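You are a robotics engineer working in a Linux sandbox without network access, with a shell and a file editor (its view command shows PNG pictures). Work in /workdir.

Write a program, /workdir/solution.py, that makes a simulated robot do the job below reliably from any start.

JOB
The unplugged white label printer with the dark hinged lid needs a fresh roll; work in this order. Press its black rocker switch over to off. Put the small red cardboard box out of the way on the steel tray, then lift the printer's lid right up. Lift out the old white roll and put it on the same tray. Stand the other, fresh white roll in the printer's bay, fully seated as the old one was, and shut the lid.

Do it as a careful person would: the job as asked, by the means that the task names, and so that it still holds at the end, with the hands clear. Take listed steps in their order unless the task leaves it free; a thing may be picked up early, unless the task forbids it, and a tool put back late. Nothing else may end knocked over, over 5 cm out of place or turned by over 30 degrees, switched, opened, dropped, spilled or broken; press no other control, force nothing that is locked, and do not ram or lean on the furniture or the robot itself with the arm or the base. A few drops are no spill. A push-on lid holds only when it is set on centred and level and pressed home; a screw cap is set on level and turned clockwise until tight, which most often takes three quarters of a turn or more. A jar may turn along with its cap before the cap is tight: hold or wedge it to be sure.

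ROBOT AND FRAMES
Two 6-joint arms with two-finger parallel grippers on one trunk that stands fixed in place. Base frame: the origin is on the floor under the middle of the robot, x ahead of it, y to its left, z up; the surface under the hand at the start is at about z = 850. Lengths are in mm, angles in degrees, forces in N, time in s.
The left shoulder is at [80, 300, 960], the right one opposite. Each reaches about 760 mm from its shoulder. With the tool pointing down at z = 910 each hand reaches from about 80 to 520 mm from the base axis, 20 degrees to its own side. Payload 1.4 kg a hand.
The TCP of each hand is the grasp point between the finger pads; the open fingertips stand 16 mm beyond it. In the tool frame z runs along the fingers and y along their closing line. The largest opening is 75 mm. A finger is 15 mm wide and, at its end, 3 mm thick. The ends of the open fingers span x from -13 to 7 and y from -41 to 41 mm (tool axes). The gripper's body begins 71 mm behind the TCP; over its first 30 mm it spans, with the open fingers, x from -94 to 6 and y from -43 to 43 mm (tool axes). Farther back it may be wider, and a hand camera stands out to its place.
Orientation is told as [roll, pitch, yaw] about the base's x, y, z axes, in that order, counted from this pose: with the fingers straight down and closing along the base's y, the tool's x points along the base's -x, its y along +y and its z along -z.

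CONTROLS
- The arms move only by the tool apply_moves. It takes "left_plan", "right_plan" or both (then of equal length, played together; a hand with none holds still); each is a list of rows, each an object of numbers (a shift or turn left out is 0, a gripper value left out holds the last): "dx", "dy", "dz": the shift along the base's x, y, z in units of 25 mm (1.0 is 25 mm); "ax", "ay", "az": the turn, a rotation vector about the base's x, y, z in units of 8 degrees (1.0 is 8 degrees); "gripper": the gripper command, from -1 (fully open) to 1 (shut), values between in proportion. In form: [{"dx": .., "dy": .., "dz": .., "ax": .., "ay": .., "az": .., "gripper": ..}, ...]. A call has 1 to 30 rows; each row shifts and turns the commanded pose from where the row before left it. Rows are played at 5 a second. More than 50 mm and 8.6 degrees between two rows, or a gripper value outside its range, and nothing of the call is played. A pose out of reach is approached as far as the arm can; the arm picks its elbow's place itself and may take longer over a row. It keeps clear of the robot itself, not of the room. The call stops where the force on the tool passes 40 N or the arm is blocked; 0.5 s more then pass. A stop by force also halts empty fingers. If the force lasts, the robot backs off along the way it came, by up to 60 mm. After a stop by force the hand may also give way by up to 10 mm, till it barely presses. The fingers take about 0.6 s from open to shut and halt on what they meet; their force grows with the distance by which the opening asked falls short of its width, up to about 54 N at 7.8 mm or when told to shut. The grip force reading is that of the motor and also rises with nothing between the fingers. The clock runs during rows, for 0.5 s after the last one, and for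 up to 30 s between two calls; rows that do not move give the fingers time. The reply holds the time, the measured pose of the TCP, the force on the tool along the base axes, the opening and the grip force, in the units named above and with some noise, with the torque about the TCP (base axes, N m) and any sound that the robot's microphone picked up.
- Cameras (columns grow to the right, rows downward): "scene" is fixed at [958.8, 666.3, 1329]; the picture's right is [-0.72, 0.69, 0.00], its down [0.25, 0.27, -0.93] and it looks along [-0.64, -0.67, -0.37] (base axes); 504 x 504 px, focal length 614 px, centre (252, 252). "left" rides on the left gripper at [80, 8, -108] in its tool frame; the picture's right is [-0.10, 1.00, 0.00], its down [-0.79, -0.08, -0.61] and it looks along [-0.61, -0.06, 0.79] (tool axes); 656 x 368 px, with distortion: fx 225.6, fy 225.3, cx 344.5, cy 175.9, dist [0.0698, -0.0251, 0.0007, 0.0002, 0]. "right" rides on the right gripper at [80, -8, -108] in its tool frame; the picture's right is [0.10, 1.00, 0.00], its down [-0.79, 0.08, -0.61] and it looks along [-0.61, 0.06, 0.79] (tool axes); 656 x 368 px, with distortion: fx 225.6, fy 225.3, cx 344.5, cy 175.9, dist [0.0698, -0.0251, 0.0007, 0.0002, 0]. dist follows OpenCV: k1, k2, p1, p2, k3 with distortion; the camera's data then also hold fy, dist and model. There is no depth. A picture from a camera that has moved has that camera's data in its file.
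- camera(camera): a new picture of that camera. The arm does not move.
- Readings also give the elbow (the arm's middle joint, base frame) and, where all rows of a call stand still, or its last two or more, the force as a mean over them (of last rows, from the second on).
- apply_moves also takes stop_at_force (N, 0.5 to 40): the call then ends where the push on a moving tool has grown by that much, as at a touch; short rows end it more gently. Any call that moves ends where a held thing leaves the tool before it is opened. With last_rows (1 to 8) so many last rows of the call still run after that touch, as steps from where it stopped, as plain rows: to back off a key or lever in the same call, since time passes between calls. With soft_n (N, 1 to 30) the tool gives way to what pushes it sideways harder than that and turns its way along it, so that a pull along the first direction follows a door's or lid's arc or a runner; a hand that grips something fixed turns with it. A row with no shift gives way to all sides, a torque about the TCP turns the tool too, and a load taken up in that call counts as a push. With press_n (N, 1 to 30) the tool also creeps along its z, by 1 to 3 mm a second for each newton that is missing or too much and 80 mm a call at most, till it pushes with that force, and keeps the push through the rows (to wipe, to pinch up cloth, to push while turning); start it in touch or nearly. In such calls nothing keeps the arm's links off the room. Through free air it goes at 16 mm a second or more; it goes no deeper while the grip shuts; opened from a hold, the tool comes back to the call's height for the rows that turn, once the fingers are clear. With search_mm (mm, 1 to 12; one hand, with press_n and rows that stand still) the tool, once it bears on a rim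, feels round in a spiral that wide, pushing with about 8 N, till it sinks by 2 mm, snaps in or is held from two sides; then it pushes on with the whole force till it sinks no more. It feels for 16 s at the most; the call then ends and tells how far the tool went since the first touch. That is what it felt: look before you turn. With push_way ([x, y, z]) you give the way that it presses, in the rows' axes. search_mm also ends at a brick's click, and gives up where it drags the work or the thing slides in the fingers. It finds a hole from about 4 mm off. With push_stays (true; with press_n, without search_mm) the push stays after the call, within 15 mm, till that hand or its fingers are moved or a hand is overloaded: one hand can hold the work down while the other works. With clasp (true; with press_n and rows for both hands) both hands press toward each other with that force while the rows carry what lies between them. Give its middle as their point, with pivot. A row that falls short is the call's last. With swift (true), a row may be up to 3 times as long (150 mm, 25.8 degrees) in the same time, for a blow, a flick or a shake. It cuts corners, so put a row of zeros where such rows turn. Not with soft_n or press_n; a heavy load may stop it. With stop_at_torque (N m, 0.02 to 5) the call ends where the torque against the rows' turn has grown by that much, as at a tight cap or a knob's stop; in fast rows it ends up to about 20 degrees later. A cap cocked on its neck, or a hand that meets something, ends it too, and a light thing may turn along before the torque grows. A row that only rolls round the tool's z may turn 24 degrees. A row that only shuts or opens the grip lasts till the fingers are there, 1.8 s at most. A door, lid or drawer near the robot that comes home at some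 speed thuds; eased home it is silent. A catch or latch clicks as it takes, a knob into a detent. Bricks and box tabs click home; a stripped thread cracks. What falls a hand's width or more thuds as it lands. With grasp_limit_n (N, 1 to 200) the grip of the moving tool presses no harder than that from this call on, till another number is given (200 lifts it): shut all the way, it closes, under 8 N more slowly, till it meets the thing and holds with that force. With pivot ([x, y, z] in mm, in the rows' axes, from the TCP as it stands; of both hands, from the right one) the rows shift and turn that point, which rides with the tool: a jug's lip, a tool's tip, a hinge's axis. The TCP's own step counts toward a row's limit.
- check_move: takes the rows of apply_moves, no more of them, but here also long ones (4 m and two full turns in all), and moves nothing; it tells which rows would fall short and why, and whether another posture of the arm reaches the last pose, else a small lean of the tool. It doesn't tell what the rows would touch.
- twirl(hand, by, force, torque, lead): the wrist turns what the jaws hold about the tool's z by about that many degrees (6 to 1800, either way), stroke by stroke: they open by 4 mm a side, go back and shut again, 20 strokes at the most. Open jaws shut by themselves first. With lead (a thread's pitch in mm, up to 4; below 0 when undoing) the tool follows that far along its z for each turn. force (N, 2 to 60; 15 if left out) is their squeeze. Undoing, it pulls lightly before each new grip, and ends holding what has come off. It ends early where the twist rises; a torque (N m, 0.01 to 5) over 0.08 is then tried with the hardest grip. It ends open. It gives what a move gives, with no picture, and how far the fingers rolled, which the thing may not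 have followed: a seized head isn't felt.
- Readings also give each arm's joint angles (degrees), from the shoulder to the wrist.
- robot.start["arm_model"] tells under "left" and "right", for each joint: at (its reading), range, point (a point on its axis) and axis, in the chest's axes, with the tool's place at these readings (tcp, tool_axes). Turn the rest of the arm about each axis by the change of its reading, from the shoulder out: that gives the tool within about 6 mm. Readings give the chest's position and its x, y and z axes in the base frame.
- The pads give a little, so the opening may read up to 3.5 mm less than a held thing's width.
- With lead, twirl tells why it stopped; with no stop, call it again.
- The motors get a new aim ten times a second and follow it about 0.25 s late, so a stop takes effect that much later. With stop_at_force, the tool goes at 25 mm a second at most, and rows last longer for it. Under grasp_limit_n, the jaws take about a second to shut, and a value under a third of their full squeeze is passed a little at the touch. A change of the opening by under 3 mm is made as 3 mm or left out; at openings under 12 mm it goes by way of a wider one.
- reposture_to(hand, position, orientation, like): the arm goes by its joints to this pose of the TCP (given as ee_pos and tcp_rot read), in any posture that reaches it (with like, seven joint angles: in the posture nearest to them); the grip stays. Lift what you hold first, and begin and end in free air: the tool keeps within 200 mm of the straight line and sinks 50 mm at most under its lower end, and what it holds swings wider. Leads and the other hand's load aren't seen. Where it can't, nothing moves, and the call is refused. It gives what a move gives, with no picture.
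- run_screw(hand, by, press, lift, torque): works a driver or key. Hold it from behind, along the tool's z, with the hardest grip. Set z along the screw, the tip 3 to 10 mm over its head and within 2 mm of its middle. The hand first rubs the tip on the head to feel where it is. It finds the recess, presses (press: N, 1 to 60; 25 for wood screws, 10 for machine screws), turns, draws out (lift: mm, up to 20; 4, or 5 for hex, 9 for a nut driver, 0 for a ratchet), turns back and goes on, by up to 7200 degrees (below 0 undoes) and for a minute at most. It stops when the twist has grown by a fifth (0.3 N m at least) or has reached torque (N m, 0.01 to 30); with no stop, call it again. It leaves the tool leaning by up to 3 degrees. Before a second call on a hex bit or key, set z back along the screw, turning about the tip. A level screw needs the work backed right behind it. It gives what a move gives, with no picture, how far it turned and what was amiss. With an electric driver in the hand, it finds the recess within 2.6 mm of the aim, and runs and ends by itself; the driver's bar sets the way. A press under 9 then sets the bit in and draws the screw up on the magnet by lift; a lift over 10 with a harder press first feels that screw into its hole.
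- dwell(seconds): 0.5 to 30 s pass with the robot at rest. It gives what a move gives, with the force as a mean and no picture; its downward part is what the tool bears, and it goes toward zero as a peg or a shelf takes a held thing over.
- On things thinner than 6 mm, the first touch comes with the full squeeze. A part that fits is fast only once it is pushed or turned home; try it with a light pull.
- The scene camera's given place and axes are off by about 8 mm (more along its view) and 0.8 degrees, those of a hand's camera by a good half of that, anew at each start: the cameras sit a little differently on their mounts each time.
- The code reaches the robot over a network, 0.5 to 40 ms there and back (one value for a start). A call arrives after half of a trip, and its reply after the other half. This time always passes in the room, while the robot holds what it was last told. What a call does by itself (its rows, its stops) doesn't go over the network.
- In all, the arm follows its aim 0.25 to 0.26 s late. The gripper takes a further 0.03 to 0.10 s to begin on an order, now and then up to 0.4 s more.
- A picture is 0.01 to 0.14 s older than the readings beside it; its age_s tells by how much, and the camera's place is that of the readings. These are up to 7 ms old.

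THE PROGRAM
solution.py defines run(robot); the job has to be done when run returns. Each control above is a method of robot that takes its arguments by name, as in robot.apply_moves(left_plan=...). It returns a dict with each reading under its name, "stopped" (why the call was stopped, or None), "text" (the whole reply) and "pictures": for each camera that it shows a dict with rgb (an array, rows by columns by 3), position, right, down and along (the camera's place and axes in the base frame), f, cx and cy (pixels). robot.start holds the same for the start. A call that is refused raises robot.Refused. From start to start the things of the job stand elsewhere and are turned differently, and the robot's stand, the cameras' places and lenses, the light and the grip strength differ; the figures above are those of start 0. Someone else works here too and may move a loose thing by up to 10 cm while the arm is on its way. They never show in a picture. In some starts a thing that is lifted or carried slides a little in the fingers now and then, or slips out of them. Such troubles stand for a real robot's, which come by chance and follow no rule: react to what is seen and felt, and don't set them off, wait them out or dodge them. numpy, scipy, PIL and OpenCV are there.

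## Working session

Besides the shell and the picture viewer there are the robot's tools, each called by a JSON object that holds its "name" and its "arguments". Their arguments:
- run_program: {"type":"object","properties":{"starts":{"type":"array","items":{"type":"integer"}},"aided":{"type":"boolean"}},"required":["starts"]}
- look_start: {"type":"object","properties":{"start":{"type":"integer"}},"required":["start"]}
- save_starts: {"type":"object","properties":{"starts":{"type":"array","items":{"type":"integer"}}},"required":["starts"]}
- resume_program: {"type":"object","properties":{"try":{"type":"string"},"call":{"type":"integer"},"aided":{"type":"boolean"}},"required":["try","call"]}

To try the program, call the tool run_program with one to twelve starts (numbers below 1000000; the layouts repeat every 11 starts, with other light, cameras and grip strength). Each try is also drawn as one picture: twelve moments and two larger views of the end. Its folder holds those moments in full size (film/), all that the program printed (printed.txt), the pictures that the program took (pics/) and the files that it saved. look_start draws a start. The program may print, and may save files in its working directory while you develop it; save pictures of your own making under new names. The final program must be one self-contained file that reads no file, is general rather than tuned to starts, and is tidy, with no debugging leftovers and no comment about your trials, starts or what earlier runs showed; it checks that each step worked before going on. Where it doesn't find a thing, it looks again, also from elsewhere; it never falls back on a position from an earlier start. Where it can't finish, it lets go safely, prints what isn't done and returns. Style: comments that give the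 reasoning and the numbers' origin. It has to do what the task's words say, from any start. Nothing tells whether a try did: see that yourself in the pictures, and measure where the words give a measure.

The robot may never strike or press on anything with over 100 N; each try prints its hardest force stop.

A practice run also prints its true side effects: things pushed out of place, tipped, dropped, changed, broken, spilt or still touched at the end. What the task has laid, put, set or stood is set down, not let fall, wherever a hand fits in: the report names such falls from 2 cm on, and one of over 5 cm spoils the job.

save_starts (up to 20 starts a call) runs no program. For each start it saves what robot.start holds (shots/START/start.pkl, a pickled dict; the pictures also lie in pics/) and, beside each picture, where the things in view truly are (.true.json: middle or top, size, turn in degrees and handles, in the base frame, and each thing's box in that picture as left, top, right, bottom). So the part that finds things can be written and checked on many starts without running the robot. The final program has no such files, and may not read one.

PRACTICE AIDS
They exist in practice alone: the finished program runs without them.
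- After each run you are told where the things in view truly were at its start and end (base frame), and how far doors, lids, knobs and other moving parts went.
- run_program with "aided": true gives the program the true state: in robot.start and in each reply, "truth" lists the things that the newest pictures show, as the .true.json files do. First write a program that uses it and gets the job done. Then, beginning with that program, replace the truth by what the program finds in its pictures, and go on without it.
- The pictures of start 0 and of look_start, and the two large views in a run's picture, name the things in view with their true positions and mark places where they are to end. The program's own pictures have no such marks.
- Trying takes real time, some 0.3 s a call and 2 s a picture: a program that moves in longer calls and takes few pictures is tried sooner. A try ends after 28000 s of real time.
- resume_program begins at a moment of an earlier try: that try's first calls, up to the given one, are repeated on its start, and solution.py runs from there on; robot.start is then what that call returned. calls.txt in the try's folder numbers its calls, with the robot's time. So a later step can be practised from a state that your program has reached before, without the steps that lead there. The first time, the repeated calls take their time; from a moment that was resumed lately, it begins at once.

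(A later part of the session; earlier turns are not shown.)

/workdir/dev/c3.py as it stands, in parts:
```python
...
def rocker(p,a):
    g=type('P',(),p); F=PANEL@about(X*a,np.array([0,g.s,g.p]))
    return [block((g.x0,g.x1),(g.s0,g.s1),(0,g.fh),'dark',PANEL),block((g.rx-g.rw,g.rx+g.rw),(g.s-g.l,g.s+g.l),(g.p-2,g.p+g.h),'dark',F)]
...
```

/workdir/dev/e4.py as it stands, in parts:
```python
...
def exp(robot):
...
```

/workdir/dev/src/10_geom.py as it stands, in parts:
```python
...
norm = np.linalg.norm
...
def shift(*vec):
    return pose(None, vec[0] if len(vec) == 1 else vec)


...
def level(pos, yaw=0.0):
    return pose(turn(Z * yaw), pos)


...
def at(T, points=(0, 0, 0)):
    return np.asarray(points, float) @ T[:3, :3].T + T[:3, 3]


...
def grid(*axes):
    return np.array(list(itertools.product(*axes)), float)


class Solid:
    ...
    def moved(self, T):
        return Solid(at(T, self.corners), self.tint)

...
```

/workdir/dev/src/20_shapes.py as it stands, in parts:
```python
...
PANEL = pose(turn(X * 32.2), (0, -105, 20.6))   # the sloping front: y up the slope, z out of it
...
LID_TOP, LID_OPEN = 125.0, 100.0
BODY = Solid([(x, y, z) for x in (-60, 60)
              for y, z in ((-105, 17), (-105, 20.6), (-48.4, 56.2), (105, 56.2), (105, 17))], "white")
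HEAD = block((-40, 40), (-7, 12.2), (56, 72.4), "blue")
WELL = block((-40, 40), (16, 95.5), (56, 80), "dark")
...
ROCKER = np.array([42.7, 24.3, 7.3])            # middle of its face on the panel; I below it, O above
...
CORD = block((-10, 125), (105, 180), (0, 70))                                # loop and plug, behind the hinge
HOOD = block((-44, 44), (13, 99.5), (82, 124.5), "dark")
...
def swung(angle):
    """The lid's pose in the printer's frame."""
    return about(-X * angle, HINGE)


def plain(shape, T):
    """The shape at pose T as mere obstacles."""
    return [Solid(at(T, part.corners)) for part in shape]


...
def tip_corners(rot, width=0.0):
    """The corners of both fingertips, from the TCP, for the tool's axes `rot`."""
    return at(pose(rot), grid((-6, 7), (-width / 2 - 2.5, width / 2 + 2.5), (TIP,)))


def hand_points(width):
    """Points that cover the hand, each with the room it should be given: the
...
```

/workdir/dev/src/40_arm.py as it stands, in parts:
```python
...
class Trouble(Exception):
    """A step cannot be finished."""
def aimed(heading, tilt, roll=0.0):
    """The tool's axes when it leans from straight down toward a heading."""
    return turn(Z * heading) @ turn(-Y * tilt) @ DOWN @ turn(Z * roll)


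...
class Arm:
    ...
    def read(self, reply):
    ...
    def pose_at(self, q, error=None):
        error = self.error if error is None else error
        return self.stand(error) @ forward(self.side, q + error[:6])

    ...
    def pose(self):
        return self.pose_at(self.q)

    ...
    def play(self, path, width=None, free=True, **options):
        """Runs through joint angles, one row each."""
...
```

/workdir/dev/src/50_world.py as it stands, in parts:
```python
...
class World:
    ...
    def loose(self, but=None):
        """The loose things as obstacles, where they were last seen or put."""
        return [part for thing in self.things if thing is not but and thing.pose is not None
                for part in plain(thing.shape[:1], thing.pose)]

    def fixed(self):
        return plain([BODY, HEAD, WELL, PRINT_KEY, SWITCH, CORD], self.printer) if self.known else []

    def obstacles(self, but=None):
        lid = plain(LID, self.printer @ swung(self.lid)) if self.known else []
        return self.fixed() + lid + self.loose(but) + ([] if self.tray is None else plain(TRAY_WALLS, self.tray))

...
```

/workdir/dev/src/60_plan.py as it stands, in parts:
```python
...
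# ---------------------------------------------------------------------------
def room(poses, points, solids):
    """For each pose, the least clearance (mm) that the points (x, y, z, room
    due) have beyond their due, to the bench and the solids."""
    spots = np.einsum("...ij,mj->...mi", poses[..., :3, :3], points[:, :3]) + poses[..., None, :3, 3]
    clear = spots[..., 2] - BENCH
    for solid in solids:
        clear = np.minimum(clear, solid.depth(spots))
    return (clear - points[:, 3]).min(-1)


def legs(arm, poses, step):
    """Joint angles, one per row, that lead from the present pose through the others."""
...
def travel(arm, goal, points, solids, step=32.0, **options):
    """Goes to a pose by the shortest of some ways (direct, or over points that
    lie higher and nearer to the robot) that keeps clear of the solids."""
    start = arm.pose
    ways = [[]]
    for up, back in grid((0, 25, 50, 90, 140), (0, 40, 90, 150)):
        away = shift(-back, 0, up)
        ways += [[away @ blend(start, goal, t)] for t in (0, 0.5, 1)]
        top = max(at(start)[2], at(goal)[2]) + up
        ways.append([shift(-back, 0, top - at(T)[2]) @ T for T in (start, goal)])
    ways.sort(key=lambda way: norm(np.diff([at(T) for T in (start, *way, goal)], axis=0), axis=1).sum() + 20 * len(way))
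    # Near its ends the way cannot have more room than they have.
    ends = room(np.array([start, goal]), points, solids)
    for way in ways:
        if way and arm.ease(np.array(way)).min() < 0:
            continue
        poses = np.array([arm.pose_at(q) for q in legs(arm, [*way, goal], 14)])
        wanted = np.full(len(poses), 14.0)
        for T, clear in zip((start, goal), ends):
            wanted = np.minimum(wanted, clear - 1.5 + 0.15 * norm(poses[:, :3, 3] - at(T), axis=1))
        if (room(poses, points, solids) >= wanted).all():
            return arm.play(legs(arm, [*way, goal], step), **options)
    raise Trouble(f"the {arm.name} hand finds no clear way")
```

```bash
cd /workdir/dev; cat dbg.py e4.py lib.py show.py; ls; ls ../runs
```

```text
import pickle
np.set_printoptions(precision=1,suppress=True,linewidth=200)
LOG=[]
def keep(name,view,W,arm=None,truth=None):
    LOG.append(dict(name=name,pic=view.pic,pose=view.pose,open=view.open,P=W.printer,lid=W.lid,anchored=view.anchored,hand=arm and arm.name,tool=arm and arm.pose,width=arm and arm.width,truth=truth))
def save(): pickle.dump(LOG,open('log.pkl','wb'))
_vi=View.__init__
def _init(self,p): _vi(self,p); self.pic=p
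View.__init__=_init
def run(robot):
    try: exp(robot)
    finally: save()
def exp(robot):
    L,R=Arm(robot,'left'),Arm(robot,'right'); W=World(robot,[L,R]); TR={}
    cam=robot.camera
    def camera(camera):
        r=cam(camera=camera)
        for t in r.get('truth',[]):
            n=t['name']
            if n=='label roll':
                k=[k for k in('old','fresh') if k in TR and norm(np.subtract(TR[k]['centre'],t['centre']))<3]
                n=k[0] if k else ('old' if t['centre'][2]>920 else 'fresh') if not hasattr(W,'held') else W.held
            TR[n]=t
        return r
    W.robot=type('C',(),{'camera':staticmethod(camera)})
    def look(a,name):
        b=a and inv(W.printer)@a.pose; v=W.look(a); keep(name,v,W,a,dict(TR))
        print('look',name,v.anchored,round(getattr(v,'match',-1),2),gap(b,inv(W.printer)@a.pose)[0] if a else '','lid',TR.get('label printer lid',{}).get('now')); return v
    def rep(a,name,goal):
        t=a.reply['text'].split('\n'); extra=[l for l in t if not l.startswith(('left_','right_','chest','time')) and 'joints allow' not in l]
        print(name,'err',gap(goal,a.pose)[0],'F',a.force,'w',a.width,a.reply[a.name+'_finger_force'],a.reply['stopped'] or '',extra or '')
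    home=lambda a:pose(aimed(0,15),(350,300*a.side,1030))
    for a in(L,R): a.line(shift(0,0,60)@a.pose,25); a.line(home(a),30)
    look(None,'scene'); look(R,'homeR'); look(L,'homeL')
    c=np.array(TR['label printer lid']['centre'])-[0,53,109]
    def true(n):
        t=TR[n]; return W.printer@shift(-c)@level((*t['centre'][:2],t['foot_top_z'][0]),t['yaw'])
    W.things['box']=(BOX,true('spare parts box')); W.things['fresh']=(ROLL,true('fresh')); W.things['tray']=(TRAY_WALLS,true('steel tray'))
    def lower(a,goal,name):
        for depth in np.arange(0,18,3.):
            a.line(shift(0,0,-depth)@goal,4,free=False); above=at(a.pose)[2]-at(goal)[2]
            print('   depth',depth,gap(goal,a.pose)[0],a.force)
            if above+depth>4: break
        print(name,'touch at',above); a.way[:]=0; a.play([a.q],free=False)
    def low(R_): return -min(at(pose(R_),finger_sections(0,1)[0])[:,2])
    # touch tests
    for name,spot,az,t in (('top',(-35,-30,56.2),30,25),('top45',(-35,-30,56.2),30,48),('bench',(-60,-150,0),10,20)):
        G=lambda:W.printer@pose(aimed(az,t),np.add(spot,Z*low(aimed(az,t))))
        travel(R,shift(0,0,35)@G(),hand_points(0),W.obstacles(),width=0); look(R,name); R.line(shift(0,0,10)@G()); look(R,name); R.settle(shift(0,0,8)@G()); lower(R,G(),name); R.line(shift(0,0,35)@G())
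    travel(R,home(R),hand_points(0),W.obstacles())
    def grasp(az,t,floor):
        R_=aimed(az,t); p=-R_@[0,0,6.]; p[2]=floor+low(R_)+2; return pose(R_,p)
    def move(a,name,key,G,target,lift,force,w0=75,after=None):
        shape=W.things[name][0]; T=lambda:W.things[name][1]@G; hov=lambda:T()@shift(0,0,-55)
        print(name,'ease',a.ease(np.array([hov(),T(),shift(0,0,lift)@T(),target()@G])),'room',room(np.array([hov(),T(),target()@G]),hand_points(w0),W.obstacles(name)))
        travel(a,hov(),hand_points(w0),W.obstacles(),width=w0); look(a,name+' hover')
        W.things[name]=(shape,true(key)@level((0,0,0),0 if name=='box' else -TR[key]['yaw']))
        a.line(T()@shift(0,0,-15)); look(a,name+' near'); W.things[name]=(shape,true(key)@level((0,0,0),0 if name=='box' else -TR[key]['yaw']))
        a.line(T(),6); a.settle(T()); rep(a,'at',T()); look(a,name+' at')
        Gr=inv(W.things[name][1])@a.pose; W.held=key
        a.grip(0,grasp_limit_n=force); rep(a,'shut',T()); up=shift(0,0,lift)@T(); del W.things[name]
        a.line(up,8); rep(a,'up',up); look(a,name+' up'); print('   in hand',gap(a.pose@inv(Gr),true(key))[0],TR[key]['tilt'])
        pts=np.r_[hand_points(a.width),np.c_[at(inv(Gr),shape[0].corners),np.full(len(shape[0].corners),3)]]
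        goal=lambda:target()@Gr
        travel(a,shift(0,0,36)@goal(),pts,W.obstacles()); rep(a,'over',shift(0,0,36)@goal()); look(a,name+' over'); print('   in hand',gap(a.pose@inv(Gr),true(key))[0],TR[key]['tilt'])
        a.settle(shift(0,0,30)@goal()); a.line(shift(0,0,6)@goal(),6); lower(a,goal(),name); look(a,name+' down')
        a.grip(w0); rep(a,'open',goal()); a.line(a.pose@shift(0,0,-55)); look(a,name+' left'); print('   placed',gap(target(),true(key))[0],TR[key]['tilt'])
        W.things[name]=(shape,target())
    yaw=(TR['spare parts box']['yaw']+110)%180-110
    tray=W.things['tray'][1]; far=at(tray,(0,55,5)) if at(tray,(0,55,5))[1]>at(tray)[1] else at(tray,(0,-55,5)); near=2*at(tray,(0,0,5))-far
    h=(yaw-TR['spare parts box']['yaw'])%360
    move(L,'box','spare parts box',grasp(h,38,2),lambda:level(far,-h),25,15,65)
    travel(L,home(L),hand_points(65),W.obstacles())
    # lid
    R_=aimed(35,80,90); tip=at(pose(R_),finger_sections(14,1)[0]); G=pose(R_,(-12,12.7-6-tip[:,1].max(),101))
    arc=lambda t:W.printer@swung(t)@G
    print('lid ease',R.ease(np.array([arc(t) for t in range(0,106,15)])),room(np.array([arc(0)@shift(0,0,-40),arc(0)]),hand_points(30),W.obstacles('lid')))
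    travel(R,arc(0)@shift(0,0,-45),hand_points(30),W.obstacles(),width=30); look(R,'lid hover'); R.line(arc(0)@shift(0,0,-22)); look(R,'lid near')
    R.line(arc(0),6); R.settle(arc(0)); look(R,'lid at'); R.grip(14); rep(R,'caged',arc(0))
    def swing(a,b,step=3):
        R.play(R.joints(np.array([arc(a+(b-a)*t) for t in pacing(abs(b-a),step)])),free=False); rep(R,f'lid {b}',arc(b)); W.lid=np.clip(b,0,100); look(R,f'lid {b}')
        print('    ',at(inv(W.printer@swung(b))@R.pose),TR.get('label printer',{}).get('centre'))
    swing(0,25); R.grip(36); robot.dwell(seconds=1); look(R,'wide'); R.grip(14)
    swing(25,50); R.grip(36); robot.dwell(seconds=1); look(R,'wide'); R.grip(14)
    swing(50,80); R.grip(36); robot.dwell(seconds=1); look(R,'wide'); R.grip(14)
    swing(80,100); swing(100,104); swing(104,100); R.grip(30); R.line(arc(100)@shift(0,0,-45)); look(R,'lid left'); look(None,'scene open')
    travel(R,home(R),hand_points(30),W.obstacles()); look(R,'home open'); look(None,'scene open2')
    W.things['old']=(ROLL,W.printer@shift(BAY))
    move(L,'old','old',grasp(0,47,25),lambda:level(near,-10),36,25,72)
    travel(L,home(L),hand_points(75),W.obstacles())
    W.things['fresh']=(ROLL,true('fresh')@level((0,0,0),-TR['fresh']['yaw']))
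    move(R,'fresh','fresh',grasp(10,32,25),lambda:W.printer@level(BAY,20),30,25,72)
    travel(R,arc(100)@shift(0,0,-45),hand_points(72),W.obstacles()); R.grip(30); look(R,'lid hover2'); R.line(arc(100),6); R.settle(arc(100)); R.grip(14); look(R,'lid at2')
    swing(100,50); swing(50,10); swing(10,0,1.5); swing(0,-4,1.5); swing(-4,0); R.grip(30); R.line(arc(0)@shift(0,0,-45)); look(R,'lid left2')
    travel(R,home(R),hand_points(30),W.obstacles()); look(R,'home end'); look(L,'home endL'); look(None,'scene end')
import glob,pickle,json,os,sys
for _f in sorted(glob.glob('/workdir/dev/src/*.py')): exec(compile(open(_f).read(),_f,'exec'))
np.set_printoptions(precision=1,suppress=True,linewidth=200)
def draw(view,items,s=2,box=None):
    im=cv2.resize((255*(view.rgb[...,::-1]/255)**.7).astype(np.uint8),None,fx=s,fy=s,interpolation=cv2.INTER_CUBIC)
    for c in cv2.findContours(1-view.open,cv2.RETR_LIST,cv2.CHAIN_APPROX_SIMPLE)[0]: cv2.polylines(im,[(c*s).astype(np.int32)],True,(255,255,0),1)
    for shape,T in items:
        o=Outline(view,shape,T)
        if not len(o.points): continue
        off,st=o.edges(2)
        for p,a,b in zip(o.pixels,off,st):
            cv2.circle(im,tuple(np.rint(((p+.5)*s-.5)*16).astype(int).tolist()),16,(0,160,0) if abs(a)<1.2 and b>.4 else (255,0,255),-1,cv2.LINE_AA,4)
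    if box is not None: im=im[int(box[1]*s):int(box[3]*s),int(box[0]*s):int(box[2]*s)]
    return im
def sheet(ims,out,cols=2):
    h=max(i.shape[0] for i in ims);w=max(i.shape[1] for i in ims)
    W=np.zeros((h*((len(ims)+cols-1)//cols),w*cols,3),np.uint8)
    for k,i in enumerate(ims): W[h*(k//cols):h*(k//cols)+i.shape[0],w*(k%cols):w*(k%cols)+i.shape[1]]=i
    cv2.imwrite(out,W)
def label(im,t):
    im=np.ascontiguousarray(im); cv2.putText(im,t,(4,16),0,.5,(0,0,0),3); cv2.putText(im,t,(4,16),0,.5,(255,255,255),1); return im
def load_pic(path):
    p=json.load(open(path[:-4]+'.json')); p['rgb']=cv2.imread(path)[...,::-1].copy(); return p
def truth(i):
    seen={}
    for j in sorted(map(int,os.listdir('/workdir/shots'))):
        if j%11==i%11:
            for c in ['scene','left','right']:
                for t in json.load(open(f'/workdir/shots/{j}/pics/000_{c}.true.json'))['things']:
                    n=t['name']
                    if n=='label roll': n='old' if t['centre'][2]>900 else 'fresh'
                    seen.setdefault(n,t)
    l=seen['label printer lid']['centre']
    seen['P']=level((l[0],l[1]-53,850))
    return seen
from lib import *
def getview(e):
    v=View(e['pic']); v.pose=e['pose']; v.open=e['open']; return v
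def log(run): return pickle.load(open(glob.glob(f'/workdir/runs/{run}*/log.pkl')[0],'rb'))
def crop(e,centre,items,s=3,size=(220,150)):
    v=getview(e); u=v.project(at(e['P'],centre)); h,w=v.open.shape
    x0=int(np.clip(u[0]-size[0]/2,0,w-size[0])); y0=int(np.clip(u[1]-size[1]/2,0,h-size[1]))
    return label(draw(v,items,s,(x0,y0,x0+size[0],y0+size[1])),e['name'])
ba0.py
base.py
c1.py
c2.py
c3.py
dbg.py
e1.py
e2.py
e3.py
e4.py
fake.py
kin.py
lib.py
mk.sh
mont.py
par.pkl
refine.py
reg.pkl
reg2.pkl
scenes.pkl
shapes0.py
show.py
src
t1.py
t10.py
t2.py
t3.py
t4.py
t5.py
t6.py
t7.py
t8.py
t9.py
zoom.py
003_start3
004_start3
005_start1
005_start2
005_start4
006_start3
007_start3
```

```bash
cd /workdir; cat runs/007_start3/printed.txt | cut -c1-220; cat dev/e3.py; cat dev/fake.py; cat dev/c2.py
```

```text
look scene True 0.97  lid -0.0
look homeR True 0.96 [-14.   -1.2  -1.8] lid -0.0
look homeL True 0.88 [-0.5  2.5 -2.6] lid -0.0
look top True 0.94 [ 4.9 -3.7 -1.7] lid -0.0
look top True 0.95 [ 0.4  0.3 -0.6] lid -0.0
   depth 0.0 [-0.3 -0.1  1.4] [1.4 0.2 3.4]
   depth 3.0 [-0.5  0.1  0.2] [ 0.9 -0.1  4.8]
   depth 6.0 [-0.1  0.2  0.3] [2.6 0.2 7.6]
top touch at 0.2907363191307013
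look top45 True 0.91 [ 0.3  0.6 -1.2] lid -0.0
look top45 True 0.89 [0.7 0.1 0.5] lid -0.0
   depth 0.0 [1.1 0.1 1.4] [-0.7  0.   2.3]
   depth 3.0 [2.3 1.4 0.5] [-0.5 -0.8  2.8]
   depth 6.0 [5.5 2.3 0.3] [0.5 1.2 3.4]
top45 touch at 0.33832558475580754
look bench True 0.9 [0.9 0.4 1.3] lid -0.0
look bench True 0.84 [0.3 0.1 0.3] lid -0.0
   depth 0.0 [-0.2  0.3  2.3] [0.3 0.7 4.2]
   depth 3.0 [-0.2  0.3  2.3] [0.8 0.3 5.5]
bench touch at 2.285416147895603
box ease [ 0.4  0.2 -0.3  1. ] room [45.8  2.5  7.5]
look box hover True 0.86 [-5.  -0.3 -2.2] lid -0.0
look box near True 0.8 [-0.  -0.1  0.5] lid -0.0
at err [ 1.   0.  -0.5] F [ 2.  -1.   2.4] w 65.1 0.2  
look box at True 0.73 [-0.4 -0.8  0.9] lid -0.0
shut err [ 0.7 -1.9 -3.4] F [ 3.7 -2.9  1.6] w 34.3 14.0  
up err [-0.9 -0.2 -1.4] F [-5.1  2.3 -2.1] w 34.3 14.3  
look box up True 0.82 [0.2 0.2 0.3] lid -0.0
   in hand [-2.   0.7  4.5] 0
over err [3.1 2.3 0.5] F [ 1.9 -1.1  1.2] w 34.3 14.9  
look box over False -1 [0. 0. 0.] lid -0.0
   in hand [-0.9 -1.2  4.5] 1
   depth 0.0 [ 0.4 -0.4 -0.6] [ 1.5 -0.7  2.5]
   depth 3.0 [ 0.3 -0.2 -4.5] [0.3 1.4 1.9]
   depth 6.0 [ 0.3 -0.2 -7.5] [ 0.1 -0.4  2. ]
   depth 9.0 [ 1.3 -0.3 -7.7] [ 0.3 -0.9  1.6]
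   depth 12.0 [ 2.8  0.  -7.4] [ 0.1 -0.3  4.2]
box touch at -7.438429576260091
look box down False -1 [0. 0. 0.] lid -0.0
open err [ 2.4 -0.3 -7.6] F [-2.2  0.   0.5] w 65.1 0.1  
look box left False -1 [0. 0. 0.] lid -0.0
   placed [ 2.2 -0.8 -3. ] 0
lid ease [ 1.   1.   1.   1.   1.   1.   0.  -1.7] [14.4  4.5]
look lid hover True 0.87 [-0.6  1.3 -2.5] lid -0.0
look lid near True 0.89 [ 0.2 -0.1  0.6] lid -0.0
look lid at True 0.9 [ 0.3 -0.1  0.2] lid -0.0
caged err [-0.2 -0.1 -0.4] F [-3.5 -0.7  1.1] w 14.0 0.1  
lid 25 err [ 0.3 -1.4 -3.6] F [ 0.5 -0.5 -2.7] w 14.0 0.0  
look lid 25 True 0.86 [-0.8 -0.  -0.9] lid 20.6
     [-12.5  -7.   96.3] [520.0, -90.0, 890.0]
look wide True 0.86 [0.2 0.  0.2] lid 20.6
lid 50 err [-0.4 -0.1 -2.1] F [-3.5 -2.3 -2.7] w 14.0 0.0  
look lid 50 True 0.71 [-0.  -0.4 -0.1] lid 47.5
     [-12.5  -6.3  99.3] [520.0, -90.0, 890.0]
look wide True 0.67 [0. 0. 0.] lid 47.5
lid 80 err [-0.1  1.5 -0.8] F [-3.  -5.4 -2.5] w 14.0 0.0  
look lid 80 False 0.37 [0. 0. 0.] lid 79.8
     [-12.1  -6.6 102.3] [520.0, -90.0, 890.0]
look wide False 0.37 [0. 0. 0.] lid 79.8
lid 100 err [-11.2  -9.9   0.2] F [-0.5 -1.3  1.9] w 14.0 0.2  
look lid 100 False -1 [0. 0. 0.] lid 95.8
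     [-23.2  -6.1  91.2] [520.0, -90.0, 890.0]
lid 104 err [-13.8 -15.8   1.6] F [-1.1 -0.6  2.7] w 14.0 0.0  
look lid 104 False -1 [0. 0. 0.] lid 97.1
     [-25.8  -5.3  85.3] [520.0, -90.0, 890.0]
lid 100 err [-8.5 -6.7 -1.1] F [ 1.6  2.3 -1.1] w 14.0 0.8  
look lid 100 False -1 [0. 0. 0.] lid 98.3
     [-20.6  -5.4  94.6] [520.0, -90.0, 890.0]
look lid left False -1 [0. 0. 0.] lid 100.0
look scene open True 0.93  lid 100.0
look home open True 0.91 [ 0.6 -1.   1.3] lid 99.3
look scene open2 True 0.94  lid 99.3
old ease [1.  1.  0.9 1. ] room [ 8.1 -6.1 15. ]
look old hover True 0.79 [-3.9 -2.   1.9] lid 99.3
look old near True 0.75 [ 1.6  2.2 -0.4] lid 99.7
at err [ 0.7 -3.5  1.2] F [-5.1  1.2 -1.6] w 72.2 0.1  
look old at True 0.7 [-0.4 -0.8 -0.3] lid 100.0
shut err [ 2.4  2.7 -0. ] F [-0.4  1.1 -0.3] w 53.0 20.8  
up err [ -1.9   7.9 -10.1] F [-4.2  5.3 -3.7] w 53.0 21.5  
look old up True 0.65 [ 1.   1.1 -0.1] lid 100.0
   in hand [-2.3 -5.9 -1. ] 2
over err [-1.7  4.2 -2.8] F [-3.4 -0.5 -1.5] w 53.0 21.1  
look old over True 0.76 [0.8 0.5 1.5] lid 100.0
   in hand [-4.5 -5.   0.3] 1
   depth 0.0 [ 0.6 -0.1 -0.3] [-0.3 -0.1  0.8]
   depth 3.0 [ 0.3 -0.  -2.8] [-1.   0.2  1.5]
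   depth 6.0 [ 1.2 -0.2 -4.5] [0.3 0.1 2. ]
   depth 9.0 [ 2.6 -1.4 -3.8] [0.2 0.1 1.7]
old touch at -3.8414089164857614
look old down True 0.79 [0.1 0.4 0.6] lid 100.0
open err [ 2.8 -0.9 -3.3] F [ 0.8  0.1 -1.5] w 72.2 0.1  
look old left True 0.86 [-0.6  0.  -0.5] lid 100.0
   placed [-1.7 -5.9 -3. ] 0
fresh ease [1. 1. 1. 1.] room [66.6 25.5 -0.3]
look fresh hover True 0.81 [ 0.  -0.4 -0.8] lid 100.0
look fresh near True 0.84 [ 0.1 -0.  -0.1] lid 100.0
at err [-0.8  0.3 -0.2] F [ 0.8 -0.8 -0.5] w 71.4 0.2  
look fresh at True 0.81 [ 0.  -0.1 -0.4] lid 100.0
shut err [-0.7  0.2 -0.6] F [ 1.7  0.6 -0.4] w 53.0 21.3  
up err [ -3.2  -0.6 -10.3] F [-0.1  0.3 -3.2] w 53.0 21.3  
look fresh up True 0.83 [-0.1  0.1 -0.4] lid 100.0
   in hand [ 0.6  2.7 -0.8] 1
over err [-1.8  0.8  1.7] F [-6.4 -4.4 -4.3] w 53.0 21.2  
look fresh over True 0.74 [-0.8  1.1  1.1] lid 100.0
   in hand [ 0.5 -0.1 -0.9] 0
   depth 0.0 [1.8 1.1 1.5] [5.8 3.4 1.8]
   depth 3.0 [1.8 1.1 1. ] [7.4 3.8 3.1]
fresh touch at 1.0432755743150892
look fresh down True 0.79 [-0.1 -0.1 -1.3] lid 100.0
open err [2.5 0.6 0.8] F [3.3 1.9 0.5] w 72.2 0.2  
look fresh left True 0.85 [ 0.7 -1.6  0.1] lid 100.0
   placed [2. 1. 0.] 0
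Traceback (most recent call last):
  File "solution.py", line 746, in run
    try: exp(robot)
         ~~~^^^^^^^
  File "solution.py", line 828, in exp
    travel(R,arc(100)@shift(0,0,-45),hand_points(72),W.obstacles()); R.grip(30); look(R,'lid hover2'); R.line(arc(100),6); R.settle(arc(100)); R.grip(14); look(R,'lid at2')
    ~~~~~~^^^^^^^^^^^^^^^^^^^^^^^^^^^^^^^^^^^^^^^^^^^^^^^^^^^^^^^^^
  File "solution.py", line 733, in travel
    raise Trouble(f"the {arm.name} hand finds no clear way")
<run_path>.Trouble: the right hand finds no clear way
def run(robot):
    try: exp(robot)
    finally: save()
def exp(robot):
    L,R=Arm(robot,'left'),Arm(robot,'right'); W=World(robot,[L,R]); TR={}
    cam=robot.camera
    def camera(camera):
        r=cam(camera=camera)
        for t in r.get('truth',[]):
            n=t['name']
            if n=='label roll': n='old' if t['centre'][1]>at(W.printer)[1]-50 else 'fresh'
            TR[n]=t
        return r
    W.robot=type('C',(),{'camera':staticmethod(camera)})
    def look(a,name):
        b=a and inv(W.printer)@a.pose; v=W.look(a); keep(name,v,W,a,dict(TR))
        print('look',name,v.anchored,round(getattr(v,'match',-1),2),gap(b,inv(W.printer)@a.pose)[0] if a else '',TR.get('label printer power switch',{}).get('now'),TR.get('label printer lid',{}).get('now')); return v
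    def rep(a,name,goal):
        t=a.reply['text'].split('\n'); extra=[l for l in t if not l.startswith(('left_','right_','chest','time'))]
        print(name,'err',gap(goal,a.pose)[0],'F',a.force,'w',a.width,a.reply[a.name+'_finger_force'],a.reply['stopped'],extra)
    home=lambda a:pose(aimed(0,15),(350,300*a.side,1030))
    for a in(L,R): a.line(shift(0,0,60)@a.pose,25); a.line(home(a),30); rep(a,'home',home(a))
    look(None,'scene'); look(R,'homeR'); look(L,'homeL')
    def true(n):
        t=TR[n]; c=np.array(TR['label printer lid']['centre'])-[0,53,109] if not hasattr(W,'c') else W.c; W.c=c
        return W.printer@shift(-c)@level((*t['centre'][:2],t['foot_top_z'][0]),t['yaw'])
    W.things['box']=(BOX,true('spare parts box')); W.things['fresh']=(ROLL,true('fresh')); W.things['tray']=(TRAY_WALLS,true('steel tray'))
    # switch
    def press(h): 
        F=W.printer@PANEL
        return pose(aimed(50,35,35),at(F,(42.5,32,h)))@shift(0,0,-TIP)
    print('ease',R.ease(press(5)),room(press(15),hand_points(0),W.obstacles()),press(0)[:3,:3])
    travel(R,press(70),hand_points(0),W.obstacles(),width=0); rep(R,'hover',press(70)); look(R,'sw70')
    R.line(press(25)); rep(R,'near',press(25)); look(R,'sw25'); print(R.settle(press(18))); look(R,'sw18'); print(R.settle(press(15),.8),R.bias,R.band)
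    h=15
    for h in (10,7,5,3,1,-1,-3,-5):
        R.play(R.joints(np.array([press(h+1),press(h)])),free=h>9); rep(R,f'h{h}',press(h)); print('  at',at(inv(W.printer@PANEL)@R.pose,(0,0,TIP)))
        if h in(5,1,-1,-3,-5): look(R,f'p{h}')
        if TR['label printer power switch']['now']<-6: break
    R.line(press(20)); look(R,'sw20b'); R.line(press(70)); look(R,'sw70b')
    # side views of the tab
    for i,(az,t,ro,d) in enumerate([(20,80,85,(-75,-25,104)),(45,75,85,(-60,-60,110)),(10,60,0,(-110,-10,130))]):
        T=W.printer@pose(aimed(az,t,ro),d); print('ease',R.ease(T),room(T,hand_points(40),W.obstacles()))
        travel(R,T,hand_points(40),W.obstacles(),width=40); rep(R,'tab',T); look(R,f'tab{i}')
    travel(R,home(R),hand_points(40),W.obstacles())
from lib import *
class Fake:
    def __init__(s,start): s.start=start; s.cur=start
    def camera(s,camera): return s.cur
def replay(run):
    L=pickle.load(open(f'../runs/{run}/log.pkl','rb')); R=Fake(L[0][1]); arms={n:Arm(R,n) for n in('left','right')}; W=World(R,list(arms.values()))
    return L,R,arms,W
if __name__=='__main__':
  import time
  for run in ('005_start1','005_start2','005_start4','004_start3'):
    L,R,arms,W=replay(run); print(run,at(truth(int(run[-1]))['P']),[at(a.mount) for a in arms.values()])
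    for n,r in L:
        for c in r['pictures']:
            if n=='start' and c!='scene': continue
            a=arms.get(c); R.cur=r; t=time.time()
            if a: a.read(r); before=inv(W.printer)@a.pose
            v=W.look(a)
            print(' ',n,c,v.anchored,round(getattr(v,'match',-1),2),W.state[:3],*(gap(before,inv(W.printer)@a.pose) if a else ''),round(time.time()-t,2))
from show import *
import time
class FW(World):
    def __init__(s,P,lid=0): s.state=np.r_[at(P)[:2],yaw_of(P)]; s.lid=lid; s.tray=None; s.things=[]; s.known=True
def tp(t,C): return C@level((*t['centre'][:2],t['foot_top_z'][0]),t['yaw'])
if __name__=='__main__':
  for e in log('007')+log('006'):
    v=getview(e); tr=e['truth']; la=tr['label printer lid']['now']; W=FW(e['P'],la); C=e['P']@shift(-520,90,-850); t0=time.time()
    out=[e['name']]
    for f in see_boxes(W,v):
        d,w=gap(tp(tr['spare parts box'],C),f.pose); out.append(f'box {f.match:.2f} {f.count:.0f} {d} {(w[2]+90)%180-90:.1f}')
    for f in see_rolls(W,v):
        d=min((gap(tp(tr[k],C),f.pose)[0] for k in('old','fresh') if k in tr),key=norm); out.append(f'roll {f.match:.2f} {f.count:.0f} {d}')
    if e['name'].startswith(('home','scene','box over','box left','old over','old left')):
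        s,T=see_tray(W,[v]); d,w=gap(tp(tr['steel tray'],C),T); out.append(f'tray {s:.2f} {d} {(yaw_of(T)-tr["steel tray"]["yaw"]+90)%180-90:.1f}')
    r=see_rocker(W,v); out+=[f'rocker {r:.1f} ({tr["label printer power switch"]["now"]})'] if r else []
    a,s=see_lid(W,v); out.append(f'lid {a} ({la}) {s:.2f}')
    print(' | '.join(out),round(time.time()-t0,1))
```

View /workdir/runs/007_start3/film.png

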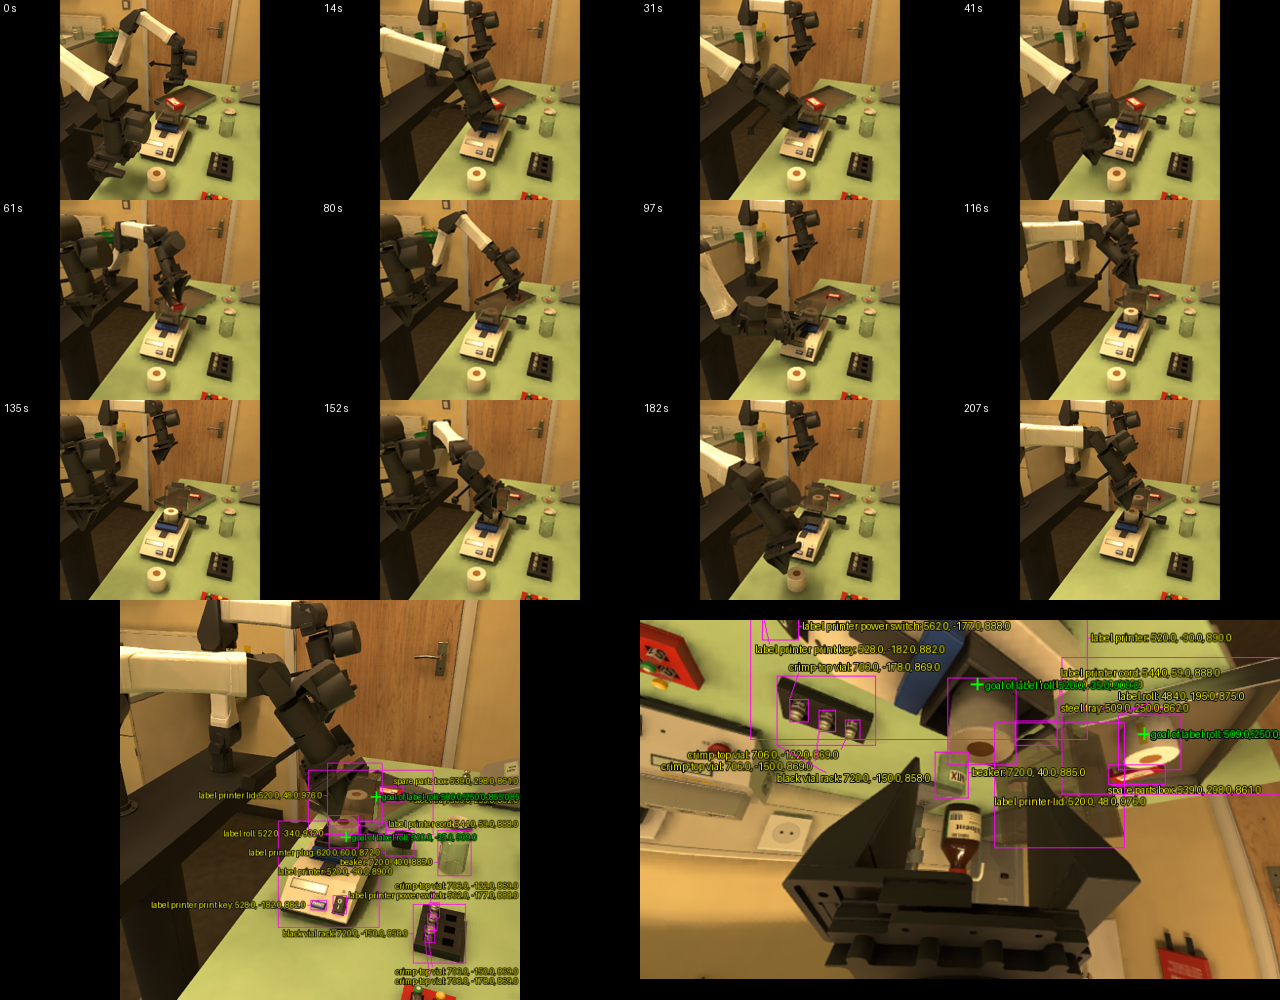

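```bash
cd /workdir/dev; python c2.py | cut -c1-200 | head -70
```

```text
scene | box 0.79 26 [-2.4  7.2 -0.6] 0.4 | roll 0.98 57 [ 0.9 -0.8 -0.4] | tray 0.95 [-3.2  5.6  0. ] 0.0 | lid 35.0 (-0.0) 0.07 1.3
homeR | roll 0.90 45 [ 3.2 -1.6  0.1] | tray 0.61 [ 0.6 -0.2  0. ] 0.0 | lid 5.0 (-0.0) 0.38 1.5
homeL | box 0.79 15 [ 3.5 -4.1 -1.3] -0.3 | tray 1.43 [-2.7  0.6  0. ] 0.0 | lid 0.0 (-0.0) 0.29 1.4
top | roll 0.88 31 [ 0.8 -0.6 -0.1] | rocker 6.0 (7.0) | lid 16.0 (-0.0) 0.24 0.4
top | roll 0.80 27 [ 1.5 -1.   0.1] | rocker 4.3 (7.0) | lid 8.0 (-0.0) 0.37 0.4
top45 | rocker 2.9 (7.0) | lid 8.0 (-0.0) 0.35 0.3
top45 | rocker 1.3 (7.0) | lid 11.0 (-0.0) 0.41 0.3
bench | box 0.89 24 [-35.7 -51.6   0.5] 72.5 | lid 4.0 (-0.0) 0.30 0.4
bench | lid 0.0 (-0.0) 0.28 0.3
box hover | box 0.96 58 [ 0.7  0.1 -1.1] -0.1 | roll 0.88 42 [ 0.6 -4.9  0. ] | lid 6.0 (-0.0) 0.39 0.3
box near | box 0.94 64 [ 0.7  0.1 -1.5] 0.0 | roll 0.72 36 [ 0.6 -4.3 -0.2] | lid 0.0 (-0.0) 0.52 0.5
box at | box 1.00 74 [ 0.6 -0.1 -1.1] 0.1 | roll 0.58 29 [ 1.1 -2.8 -0.4] | lid 0.0 (-0.0) 0.42 0.4
box up | roll 0.74 37 [ 1.4 -5.3 -1.3] | lid 0.0 (-0.0) 0.48 0.3
box over | tray 0.78 [-7.9  0.4  0. ] 0.0 | lid -2.0 (-0.0) 0.00 0.9
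box down | box 1.00 56 [ 0.9  0.1 -1.2] 0.5 | lid -2.0 (-0.0) 0.00 0.3
box left | box 1.00 58 [-0.2 -0.2 -1.8] -0.0 | tray 1.06 [-7.9  0.4  0. ] 0.0 | lid 8.0 (-0.0) 0.16 1.2
lid hover | lid 0.0 (-0.0) 0.57 0.2
lid near | lid 0.0 (-0.0) 0.56 0.2
lid at | lid 1.0 (-0.0) 0.59 0.2
lid 25 | roll 0.91 52 [ 3.1 -3.7 -0.2] | rocker 1.2 (7.0) | lid 21.0 (20.6) 0.58 0.4
wide | roll 0.92 52 [ 2.7 -3.9 -0.4] | rocker 1.0 (7.0) | lid 21.0 (20.6) 0.64 0.3
lid 50 | roll 0.89 37 [ 2.6 -4.2 -1. ] | rocker 0.5 (7.0) | lid 48.0 (47.5) 0.57 0.3
wide | roll 0.90 50 [-0.2  0.4  0.4] | roll 0.90 37 [ 2.8 -3.9 -0.8] | rocker 0.9 (7.0) | lid 48.0 (47.5) 0.62 0.4
lid 80 | roll 0.89 34 [-0.  -1.5  0.7] | roll 1.00 15 [ 1.7 -5.9  0.1] | lid 79.0 (79.8) 0.55 0.4
wide | roll 0.92 35 [-0.3 -1.6  0.7] | roll 1.00 15 [ 1.7 -6.4 -0.1] | lid 79.0 (79.8) 0.58 0.3
lid 100 | roll 0.88 30 [ 3.9 -3.3  0.9] | lid 95.0 (95.8) 0.50 0.3
lid 104 | roll 0.90 26 [ 5.2 -5.1  0.3] | lid 95.0 (97.1) 0.59 0.2
lid 100 | roll 0.90 28 [ 7.4 -5.3  0.2] | lid 97.0 (98.3) 0.51 0.2
lid left | roll 0.86 37 [ 5.7 -3.9  0.4] | lid 99.0 (100.0) 0.50 0.3
scene open | roll 1.00 58 [ 1.  -0.9 -0.3] | roll 0.95 55 [-1.6  3.7  0. ] | tray 0.62 [-3.7  4.2  0. ] 0.0 | lid 92.0 (100.0) 0.44 1.1
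home open | roll 0.82 39 [ 4.9  6.  -1.5] | roll 0.91 41 [ 2.1 -1.  -0.6] | tray 0.60 [  28.2 -323.8    0. ] 27.0 | rocker 2.2 (7.0) | lid 100.0 (99.3) 0.45 1.4
scene open2 | roll 0.98 57 [ 1.  -1.  -0.3] | roll 0.93 54 [-1.8  4.2 -0.3] | tray 0.63 [-3.8  4.1  0. ] 0.0 | lid 92.0 (99.3) 0.47 1.3
old hover | roll 0.73 55 [1.5 0.7 0.8] | roll 0.79 41 [ 2.4 -4.4 -0.6] | rocker 0.1 (7.0) | lid 101.0 (99.3) 0.42 0.3
old near | roll 0.83 35 [ 0.3 -3.7  0. ] | lid 98.0 (99.7) 0.35 0.3
old at | roll 0.86 34 [ 1.2 -2.8 -0.1] | lid 99.0 (100.0) 0.33 0.2
old up | roll 0.91 30 [ 0.9 -3.8 -0.3] | lid 99.0 (100.0) 0.48 0.3
old over | box 0.87 43 [ 2.2  1.9 -0.3] -0.3 | tray 0.94 [2.9 0.6 0. ] 0.0 | lid 98.0 (100.0) 0.52 1.3
old down | lid 95.0 (100.0) 0.40 0.4
old left | box 0.68 27 [ 8.6  5.  -1.9] -1.8 | roll 0.59 45 [ 7.6 -1.3 -0.4] | tray 1.14 [6.9 0.6 0. ] 3.0 | rocker 5.3 (7.0) | lid 98.0 (100.0) 0.44 1.3
fresh hover | roll 0.93 63 [ 1.5 -1.5  0.2] | rocker 6.5 (7.0) | lid 95.0 (100.0) 0.33 0.5
fresh near | box 0.71 21 [ 189.6 -594.5   -2.3] -7.2 | roll 0.75 66 [ 1.1 -1.6  0.8] | rocker 5.1 (7.0) | lid 12.0 (100.0) 0.08 0.4
fresh at | roll 0.76 74 [ 1.3 -1.7  0.9] | rocker 5.2 (7.0) | lid 16.0 (100.0) 0.03 0.6
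fresh up | rocker 5.9 (7.0) | lid 16.0 (100.0) 0.08 0.3
fresh over | roll 0.63 35 [ 1.9 13.5 -2.8] | lid 104.0 (100.0) 0.20 0.4
fresh down | roll 0.55 29 [ 1.9 15.8 -2.2] | lid 104.0 (100.0) 0.33 0.4
fresh left | roll 0.92 63 [0.2 1.5 0.9] | roll 0.62 32 [ 1.6 12.  -2.7] | lid 104.0 (100.0) 0.53 0.6
scene | box 0.79 26 [-2.4  7.2 -0.6] 0.4 | roll 0.98 57 [ 0.9 -0.8 -0.4] | tray 0.95 [-3.2  5.6  0. ] 0.0 | lid 35.0 (-0.0) 0.07 1.3
homeR | roll 0.96 49 [ 3.8 -1.5  0. ] | tray 0.62 [ 0.6 -0.3  0. ] 0.0 | lid 5.0 (-0.0) 0.38 1.2
homeL | tray 1.41 [-1.9  0.4  0. ] 0.0 | lid 3.0 (-0.0) 0.31 1.4
sw70 | roll 0.96 52 [-0.2 -1.9  0.4] | rocker 6.4 (7.0) | lid 14.0 (-0.0) 0.52 0.4
sw25 | roll 0.88 72 [-0.4 -2.4  1.4] | lid 12.0 (-0.0) 0.21 0.5
sw18 | roll 0.93 62 [-0.4 -2.1  1. ] | lid 12.0 (-0.0) 0.27 0.5
p5 | roll 0.91 62 [ 0.2 -1.6  1.1] | lid 0.0 (-0.0) 0.36 0.6
sw20b | roll 0.90 76 [-0.2 -2.7  1.8] | lid 13.0 (-0.0) 0.21 0.5
sw70b | roll 0.95 55 [-0.6 -1.9  0.9] | rocker -6.1 (-7.0) | lid 14.0 (-0.0) 0.55 0.5
tab0 | lid 0.0 (-0.0) 0.74 0.4
tab1 | lid 0.0 (-0.0) 0.46 0.2
tab2 | box 0.79 15 [ 190.  -263.5 -124. ] 43.0 | roll 0.57 23 [ 3.9 -3.9 -0. ] | rocker -2.2 (-7.0) | lid 0.0 (-0.0) 0.52 0.5
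```

```bash
cd /workdir/dev; python - <<'EOF'
import re
p='src/60_plan.py'; s=open(p).read()
old=s[s.index("    # Near its ends the way cannot"):]
new='''    # A way should have 14 mm to spare, but near its ends it cannot have more than they have.
    ends, best = room(np.array([start, goal]), points, solids), (-10.0, None)
    for way in ways:
        if way and arm.ease(np.array(way)).min() < 0:
            continue
        poses = np.array([arm.pose_at(q) for q in legs(arm, [*way, goal], 14)])
        wanted = np.full(len(poses), 14.0)
        for T, clear in zip((start, goal), ends):
            wanted = np.minimum(wanted, clear - 1.5 + 0.15 * norm(poses[:, :3, 3] - at(T), axis=1))
        spare = room(poses, points, solids) - wanted
        best = max(best, ((spare / np.clip(wanted / 14, 0.3, 1)).min(), way), key=lambda pair: pair[0])
        if best[0] >= 0:
            break
    if best[1] is None:
        raise Trouble(f"the {arm.name} hand finds no clear way")
    return arm.play(legs(arm, [*best[1], goal], step), **options)


def merit(arm, stages, points, solids):
    """Rates many runs of tool poses (stage, run, 4, 4) by reach and room:
    about 1 at best, below 0 if one of them falls short by 4 mm or more."""
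    ease = arm.ease(stages).min(0)
    clear = np.full(len(ease), -1.0)
    near = np.flatnonzero(ease > -0.5)
    if len(near):
        clear[near] = np.minimum((room(stages[:, near], points, solids).min(0) + 4) / 8, 2)
    return np.minimum(ease, clear) + 0.04 * (ease + clear)


def handling(world, arm, thing, tools):
    """The merit of tool poses for taking or leaving a thing."""
    stages = [tools @ shift(-back * Z) for back in (0, HOVER / 2, HOVER)] + [shift(thing.lift * Z) @ tools]
    return merit(arm, np.array(stages), hand_points(thing.opening), world.obstacles(thing))


def plan_move(world, thing, targets, stops):
    """The arm and grasp that take a thing to one of the target poses, and None.
    If no one grasp does that well, they take it to one of the stops (a full
    turn of poses on one spot), and that stop's index takes the place of None."""
    tilts, starts = np.arange(14, 60, 4), np.array([thing.pose @ level(0 * Z, yaw) for yaw in thing.headings])

    def table(arm, poses):
        return np.array([handling(world, arm, thing, poses @ thing.grasp(tilt)) for tilt in tilts])

    take = {arm: table(arm, starts) for arm in world.arms}
    leave = {arm: table(arm, targets).max(1) for arm in world.arms}
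    options = [(arm, leave[arm], [None] * len(tilts)) for arm in world.arms]
    if stops is not None and max(np.minimum(take[arm].max(1), leave[arm]).max() for arm in world.arms) < 0.3:
        rest = {arm: table(arm, stops) for arm in world.arms}
        onward = np.max([np.minimum(rest[arm], leave[arm][:, None]).max(0) for arm in world.arms], 0)
        onward = np.max([np.roll(onward, round(yaw / 360 * len(stops))) for yaw in thing.headings], 0)
        for arm in world.arms:
            via = np.minimum(rest[arm], onward) + 0.05 * (rest[arm] + onward) - 0.4   # a stop is a second risk
            options.append((arm, via.max(1), via.argmax(1)))
    best = (-0.2, None)
    for arm, after, stop in options:
        first = take[arm].max(1)
        scores = np.minimum(first, after) + 0.05 * (first + after)
        i = scores.argmax()
        grasp = level(0 * Z, thing.headings[take[arm][i].argmax()]) @ thing.grasp(tilts[i])
        best = max(best, (scores[i], (arm, grasp, stop[i])), key=lambda pair: pair[0])
    if best[1] is None:
        raise Trouble(f"no hand can take the {thing.name} where it belongs")
    return best[1]


def plan_press(world):
    """The arm and the tool's pose, in the panel's frame, at which the lowest
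    corner of the shut fingers touches the O end of the rocker."""
    F, tools = world.printer @ PANEL, []
    for heading, tilt, roll in grid(range(-90, 91, 10), range(15, 61, 5), range(-60, 61, 15)):
        rot = F[:3, :3].T @ aimed(heading, tilt, roll)
        corners = tip_corners(rot)
        weight = np.exp(-corners[:, 2])
        touch = np.r_[weight @ corners[:, :2] / weight.sum(), corners[:, 2].min()]
        tools.append(pose(rot, ROCKER + (0, 7.5, 1) - touch))
    tools = np.array(tools)
    tools = tools[tools[:, 2, 2] < -np.cos(np.radians(50))]   # flatter than that, the fingers would skid
    stages = np.array([F @ shift(height * Z) @ tools for height in (6, 35, 65)])
    # The rocker's state shows only to a camera that looks across it.
    eyes = tools[:, :3, 3] + tools[:, :3, :3] @ (80, 0, -108) + 65 * Z - ROCKER
    bonus = -0.5 * tools[:, 2, 2] + 0.5 * np.minimum(abs(eyes[:, 0]) / eyes[:, 2], 0.7)
    scores = np.array([merit(arm, stages, hand_points(0), world.obstacles()) for arm in world.arms])
    which, i = np.unravel_index((np.minimum(scores, 0.7) + 0.1 * scores + bonus).argmax(), scores.shape)
    if scores[which, i] < 0:
        raise Trouble("no hand reaches the switch")
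    return world.arms[which], tools[i]


def plan_cage(world):
    """The arm and the tool's pose, in the lid's frame, that has one finger over
    the lid's tab and one under it and can follow the lid's whole arc."""
    tools = []
    for heading, tilt, roll in grid(range(-180, 180, 5), (70, 75, 80, 85, 90), (90, -90)):
        rot = aimed(heading, tilt, roll)
        tip = tip_corners(rot, CAGE)
        if rot[1, 2] > -0.2:   # not from behind the lid
            # The tips lie 4.5 mm short of the hood and reach to the tab's middle.
            place = (-tip[:, 0].mean(), HOOD.corners[:, 1].min() - 4.5 - tip[:, 1].max(), 100.5 - 6 * rot[2, 2])
            tools.append(pose(rot, place))
    tools, P = np.array(tools), world.printer
    rest = world.fixed() + world.loose()
    scores = []
    for arm in world.arms:
        stages = [P @ swung(angle) @ tools for angle in range(-5, 106, 22)]
        stages += [P @ swung(angle) @ tools @ shift(-HOVER * Z) for angle in (0, LID_OPEN)]
        along = merit(arm, np.array(stages), hand_points(CAGE), rest)
        beside = room(tools, hand_points(CAGE + 16), [HOOD.moved(shift(1000 * Z)).moved(shift(-1000 * Z))][:0])
        scores.append(along)
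    which, i = np.unravel_index(np.argmax(scores), np.shape(scores))
    if scores[which][i] < 0:
        raise Trouble("no hand can follow the lid")
    return world.arms[which], tools[i]
'''
s=s.replace(old,new)
s=s.replace("def room(poses","HOVER = 55.0   # from this far back along its axis the hand takes its aim\nCAGE = 14.0    # this opening leaves the lid's 4 mm tab free to slide between the fingers\n\n\ndef room(poses")
open(p,'w').write(s)
EOF
cat > /tmp/t_lid.py <<'EOF'
import sys; sys.path.insert(0,'/workdir/dev')
from lib import *
class A(Arm):
    def __init__(s,name): s.name=name; s.side=1 if name=='left' else -1; s.error=np.zeros(12)
arms=[A('left'),A('right')]
for px in (470,520,570):
  for py in (-40,-90,-140):
    P=level((px,py,850)); rest=plain([BODY,HEAD,WELL,CORD],P)
    for arm in arms:
        res=[]
        for heading,tilt,roll in grid(range(-30,91,5),(70,75,80,85,90),(90,-90)):
            rot=aimed(heading,tilt,roll); tip=tip_corners(rot,CAGE)
            T=pose(rot,(-tip[:,0].mean(),13-4.5-tip[:,1].max(),100.5-6*rot[2,2]))
            st=[P@swung(a)@T for a in range(-5,106,22)]+[P@swung(a)@T@shift(-50*Z) for a in(0,100)]
            e=arm.ease(np.array(st)).min()
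            if e>0:
                r=room(np.array(st),hand_points(30),rest).min(); h=room(np.array([P@T,P@T@shift(-25*Z)]),hand_points(30),plain([HOOD],P)).min()
                res.append((round(e,1),round(r),round(h,1),heading,tilt,roll))
        ok=[r for r in res if r[0]>.5 and r[1]>2 and r[2]>1]
        print(px,py,arm.name,len(res),len(ok),sorted({(r[3]) for r in ok}),sorted({(r[4]) for r in ok}),max(res,default=None))
EOF
python /tmp/t_lid.py | sed 's/np.float64//g'
```

```text
470 -40 left 29 0 [] [] ((0.9), -1, (2.0), (5.0), (75.0), (90.0))
470 -40 right 16 0 [] [] ((0.9), -4, (3.1), (15.0), (80.0), (90.0))
470 -90 left 26 0 [] [] ((0.9), -1, (2.0), (5.0), (75.0), (90.0))
470 -90 right 19 0 [] [] ((0.9), -3, (2.1), (5.0), (80.0), (90.0))
470 -140 left 21 0 [] [] ((0.9), -1, (2.0), (5.0), (75.0), (90.0))
470 -140 right 25 0 [] [] ((0.9), -2, (3.0), (15.0), (75.0), (90.0))
520 -40 left 36 0 [] [] ((0.9), -1, (2.0), (5.0), (75.0), (90.0))
520 -40 right 23 0 [] [] ((0.9), -3, (2.1), (5.0), (80.0), (90.0))
520 -90 left 31 0 [] [] ((0.9), -1, (2.0), (5.0), (75.0), (90.0))
520 -90 right 27 0 [] [] ((0.9), -1, (2.0), (5.0), (75.0), (90.0))
520 -140 left 21 0 [] [] ((0.9), -2, (-1.8), (0.0), (75.0), (90.0))
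520 -140 right 33 0 [] [] ((0.9), -1, (2.0), (5.0), (75.0), (90.0))
570 -40 left 36 0 [] [] ((0.9), -1, (2.0), (5.0), (75.0), (90.0))
570 -40 right 27 0 [] [] ((0.9), -2, (-1.8), (0.0), (75.0), (90.0))
570 -90 left 27 0 [] [] ((0.9), -1, (2.0), (5.0), (75.0), (90.0))
570 -90 right 36 0 [] [] ((0.9), -1, (2.0), (5.0), (75.0), (90.0))
570 -140 left 15 0 [] [] ((0.9), -3, (-4.6), (-5.0), (80.0), (90.0))
570 -140 right 37 0 [] [] ((0.9), -1, (2.0), (5.0), (75.0), (90.0))
```

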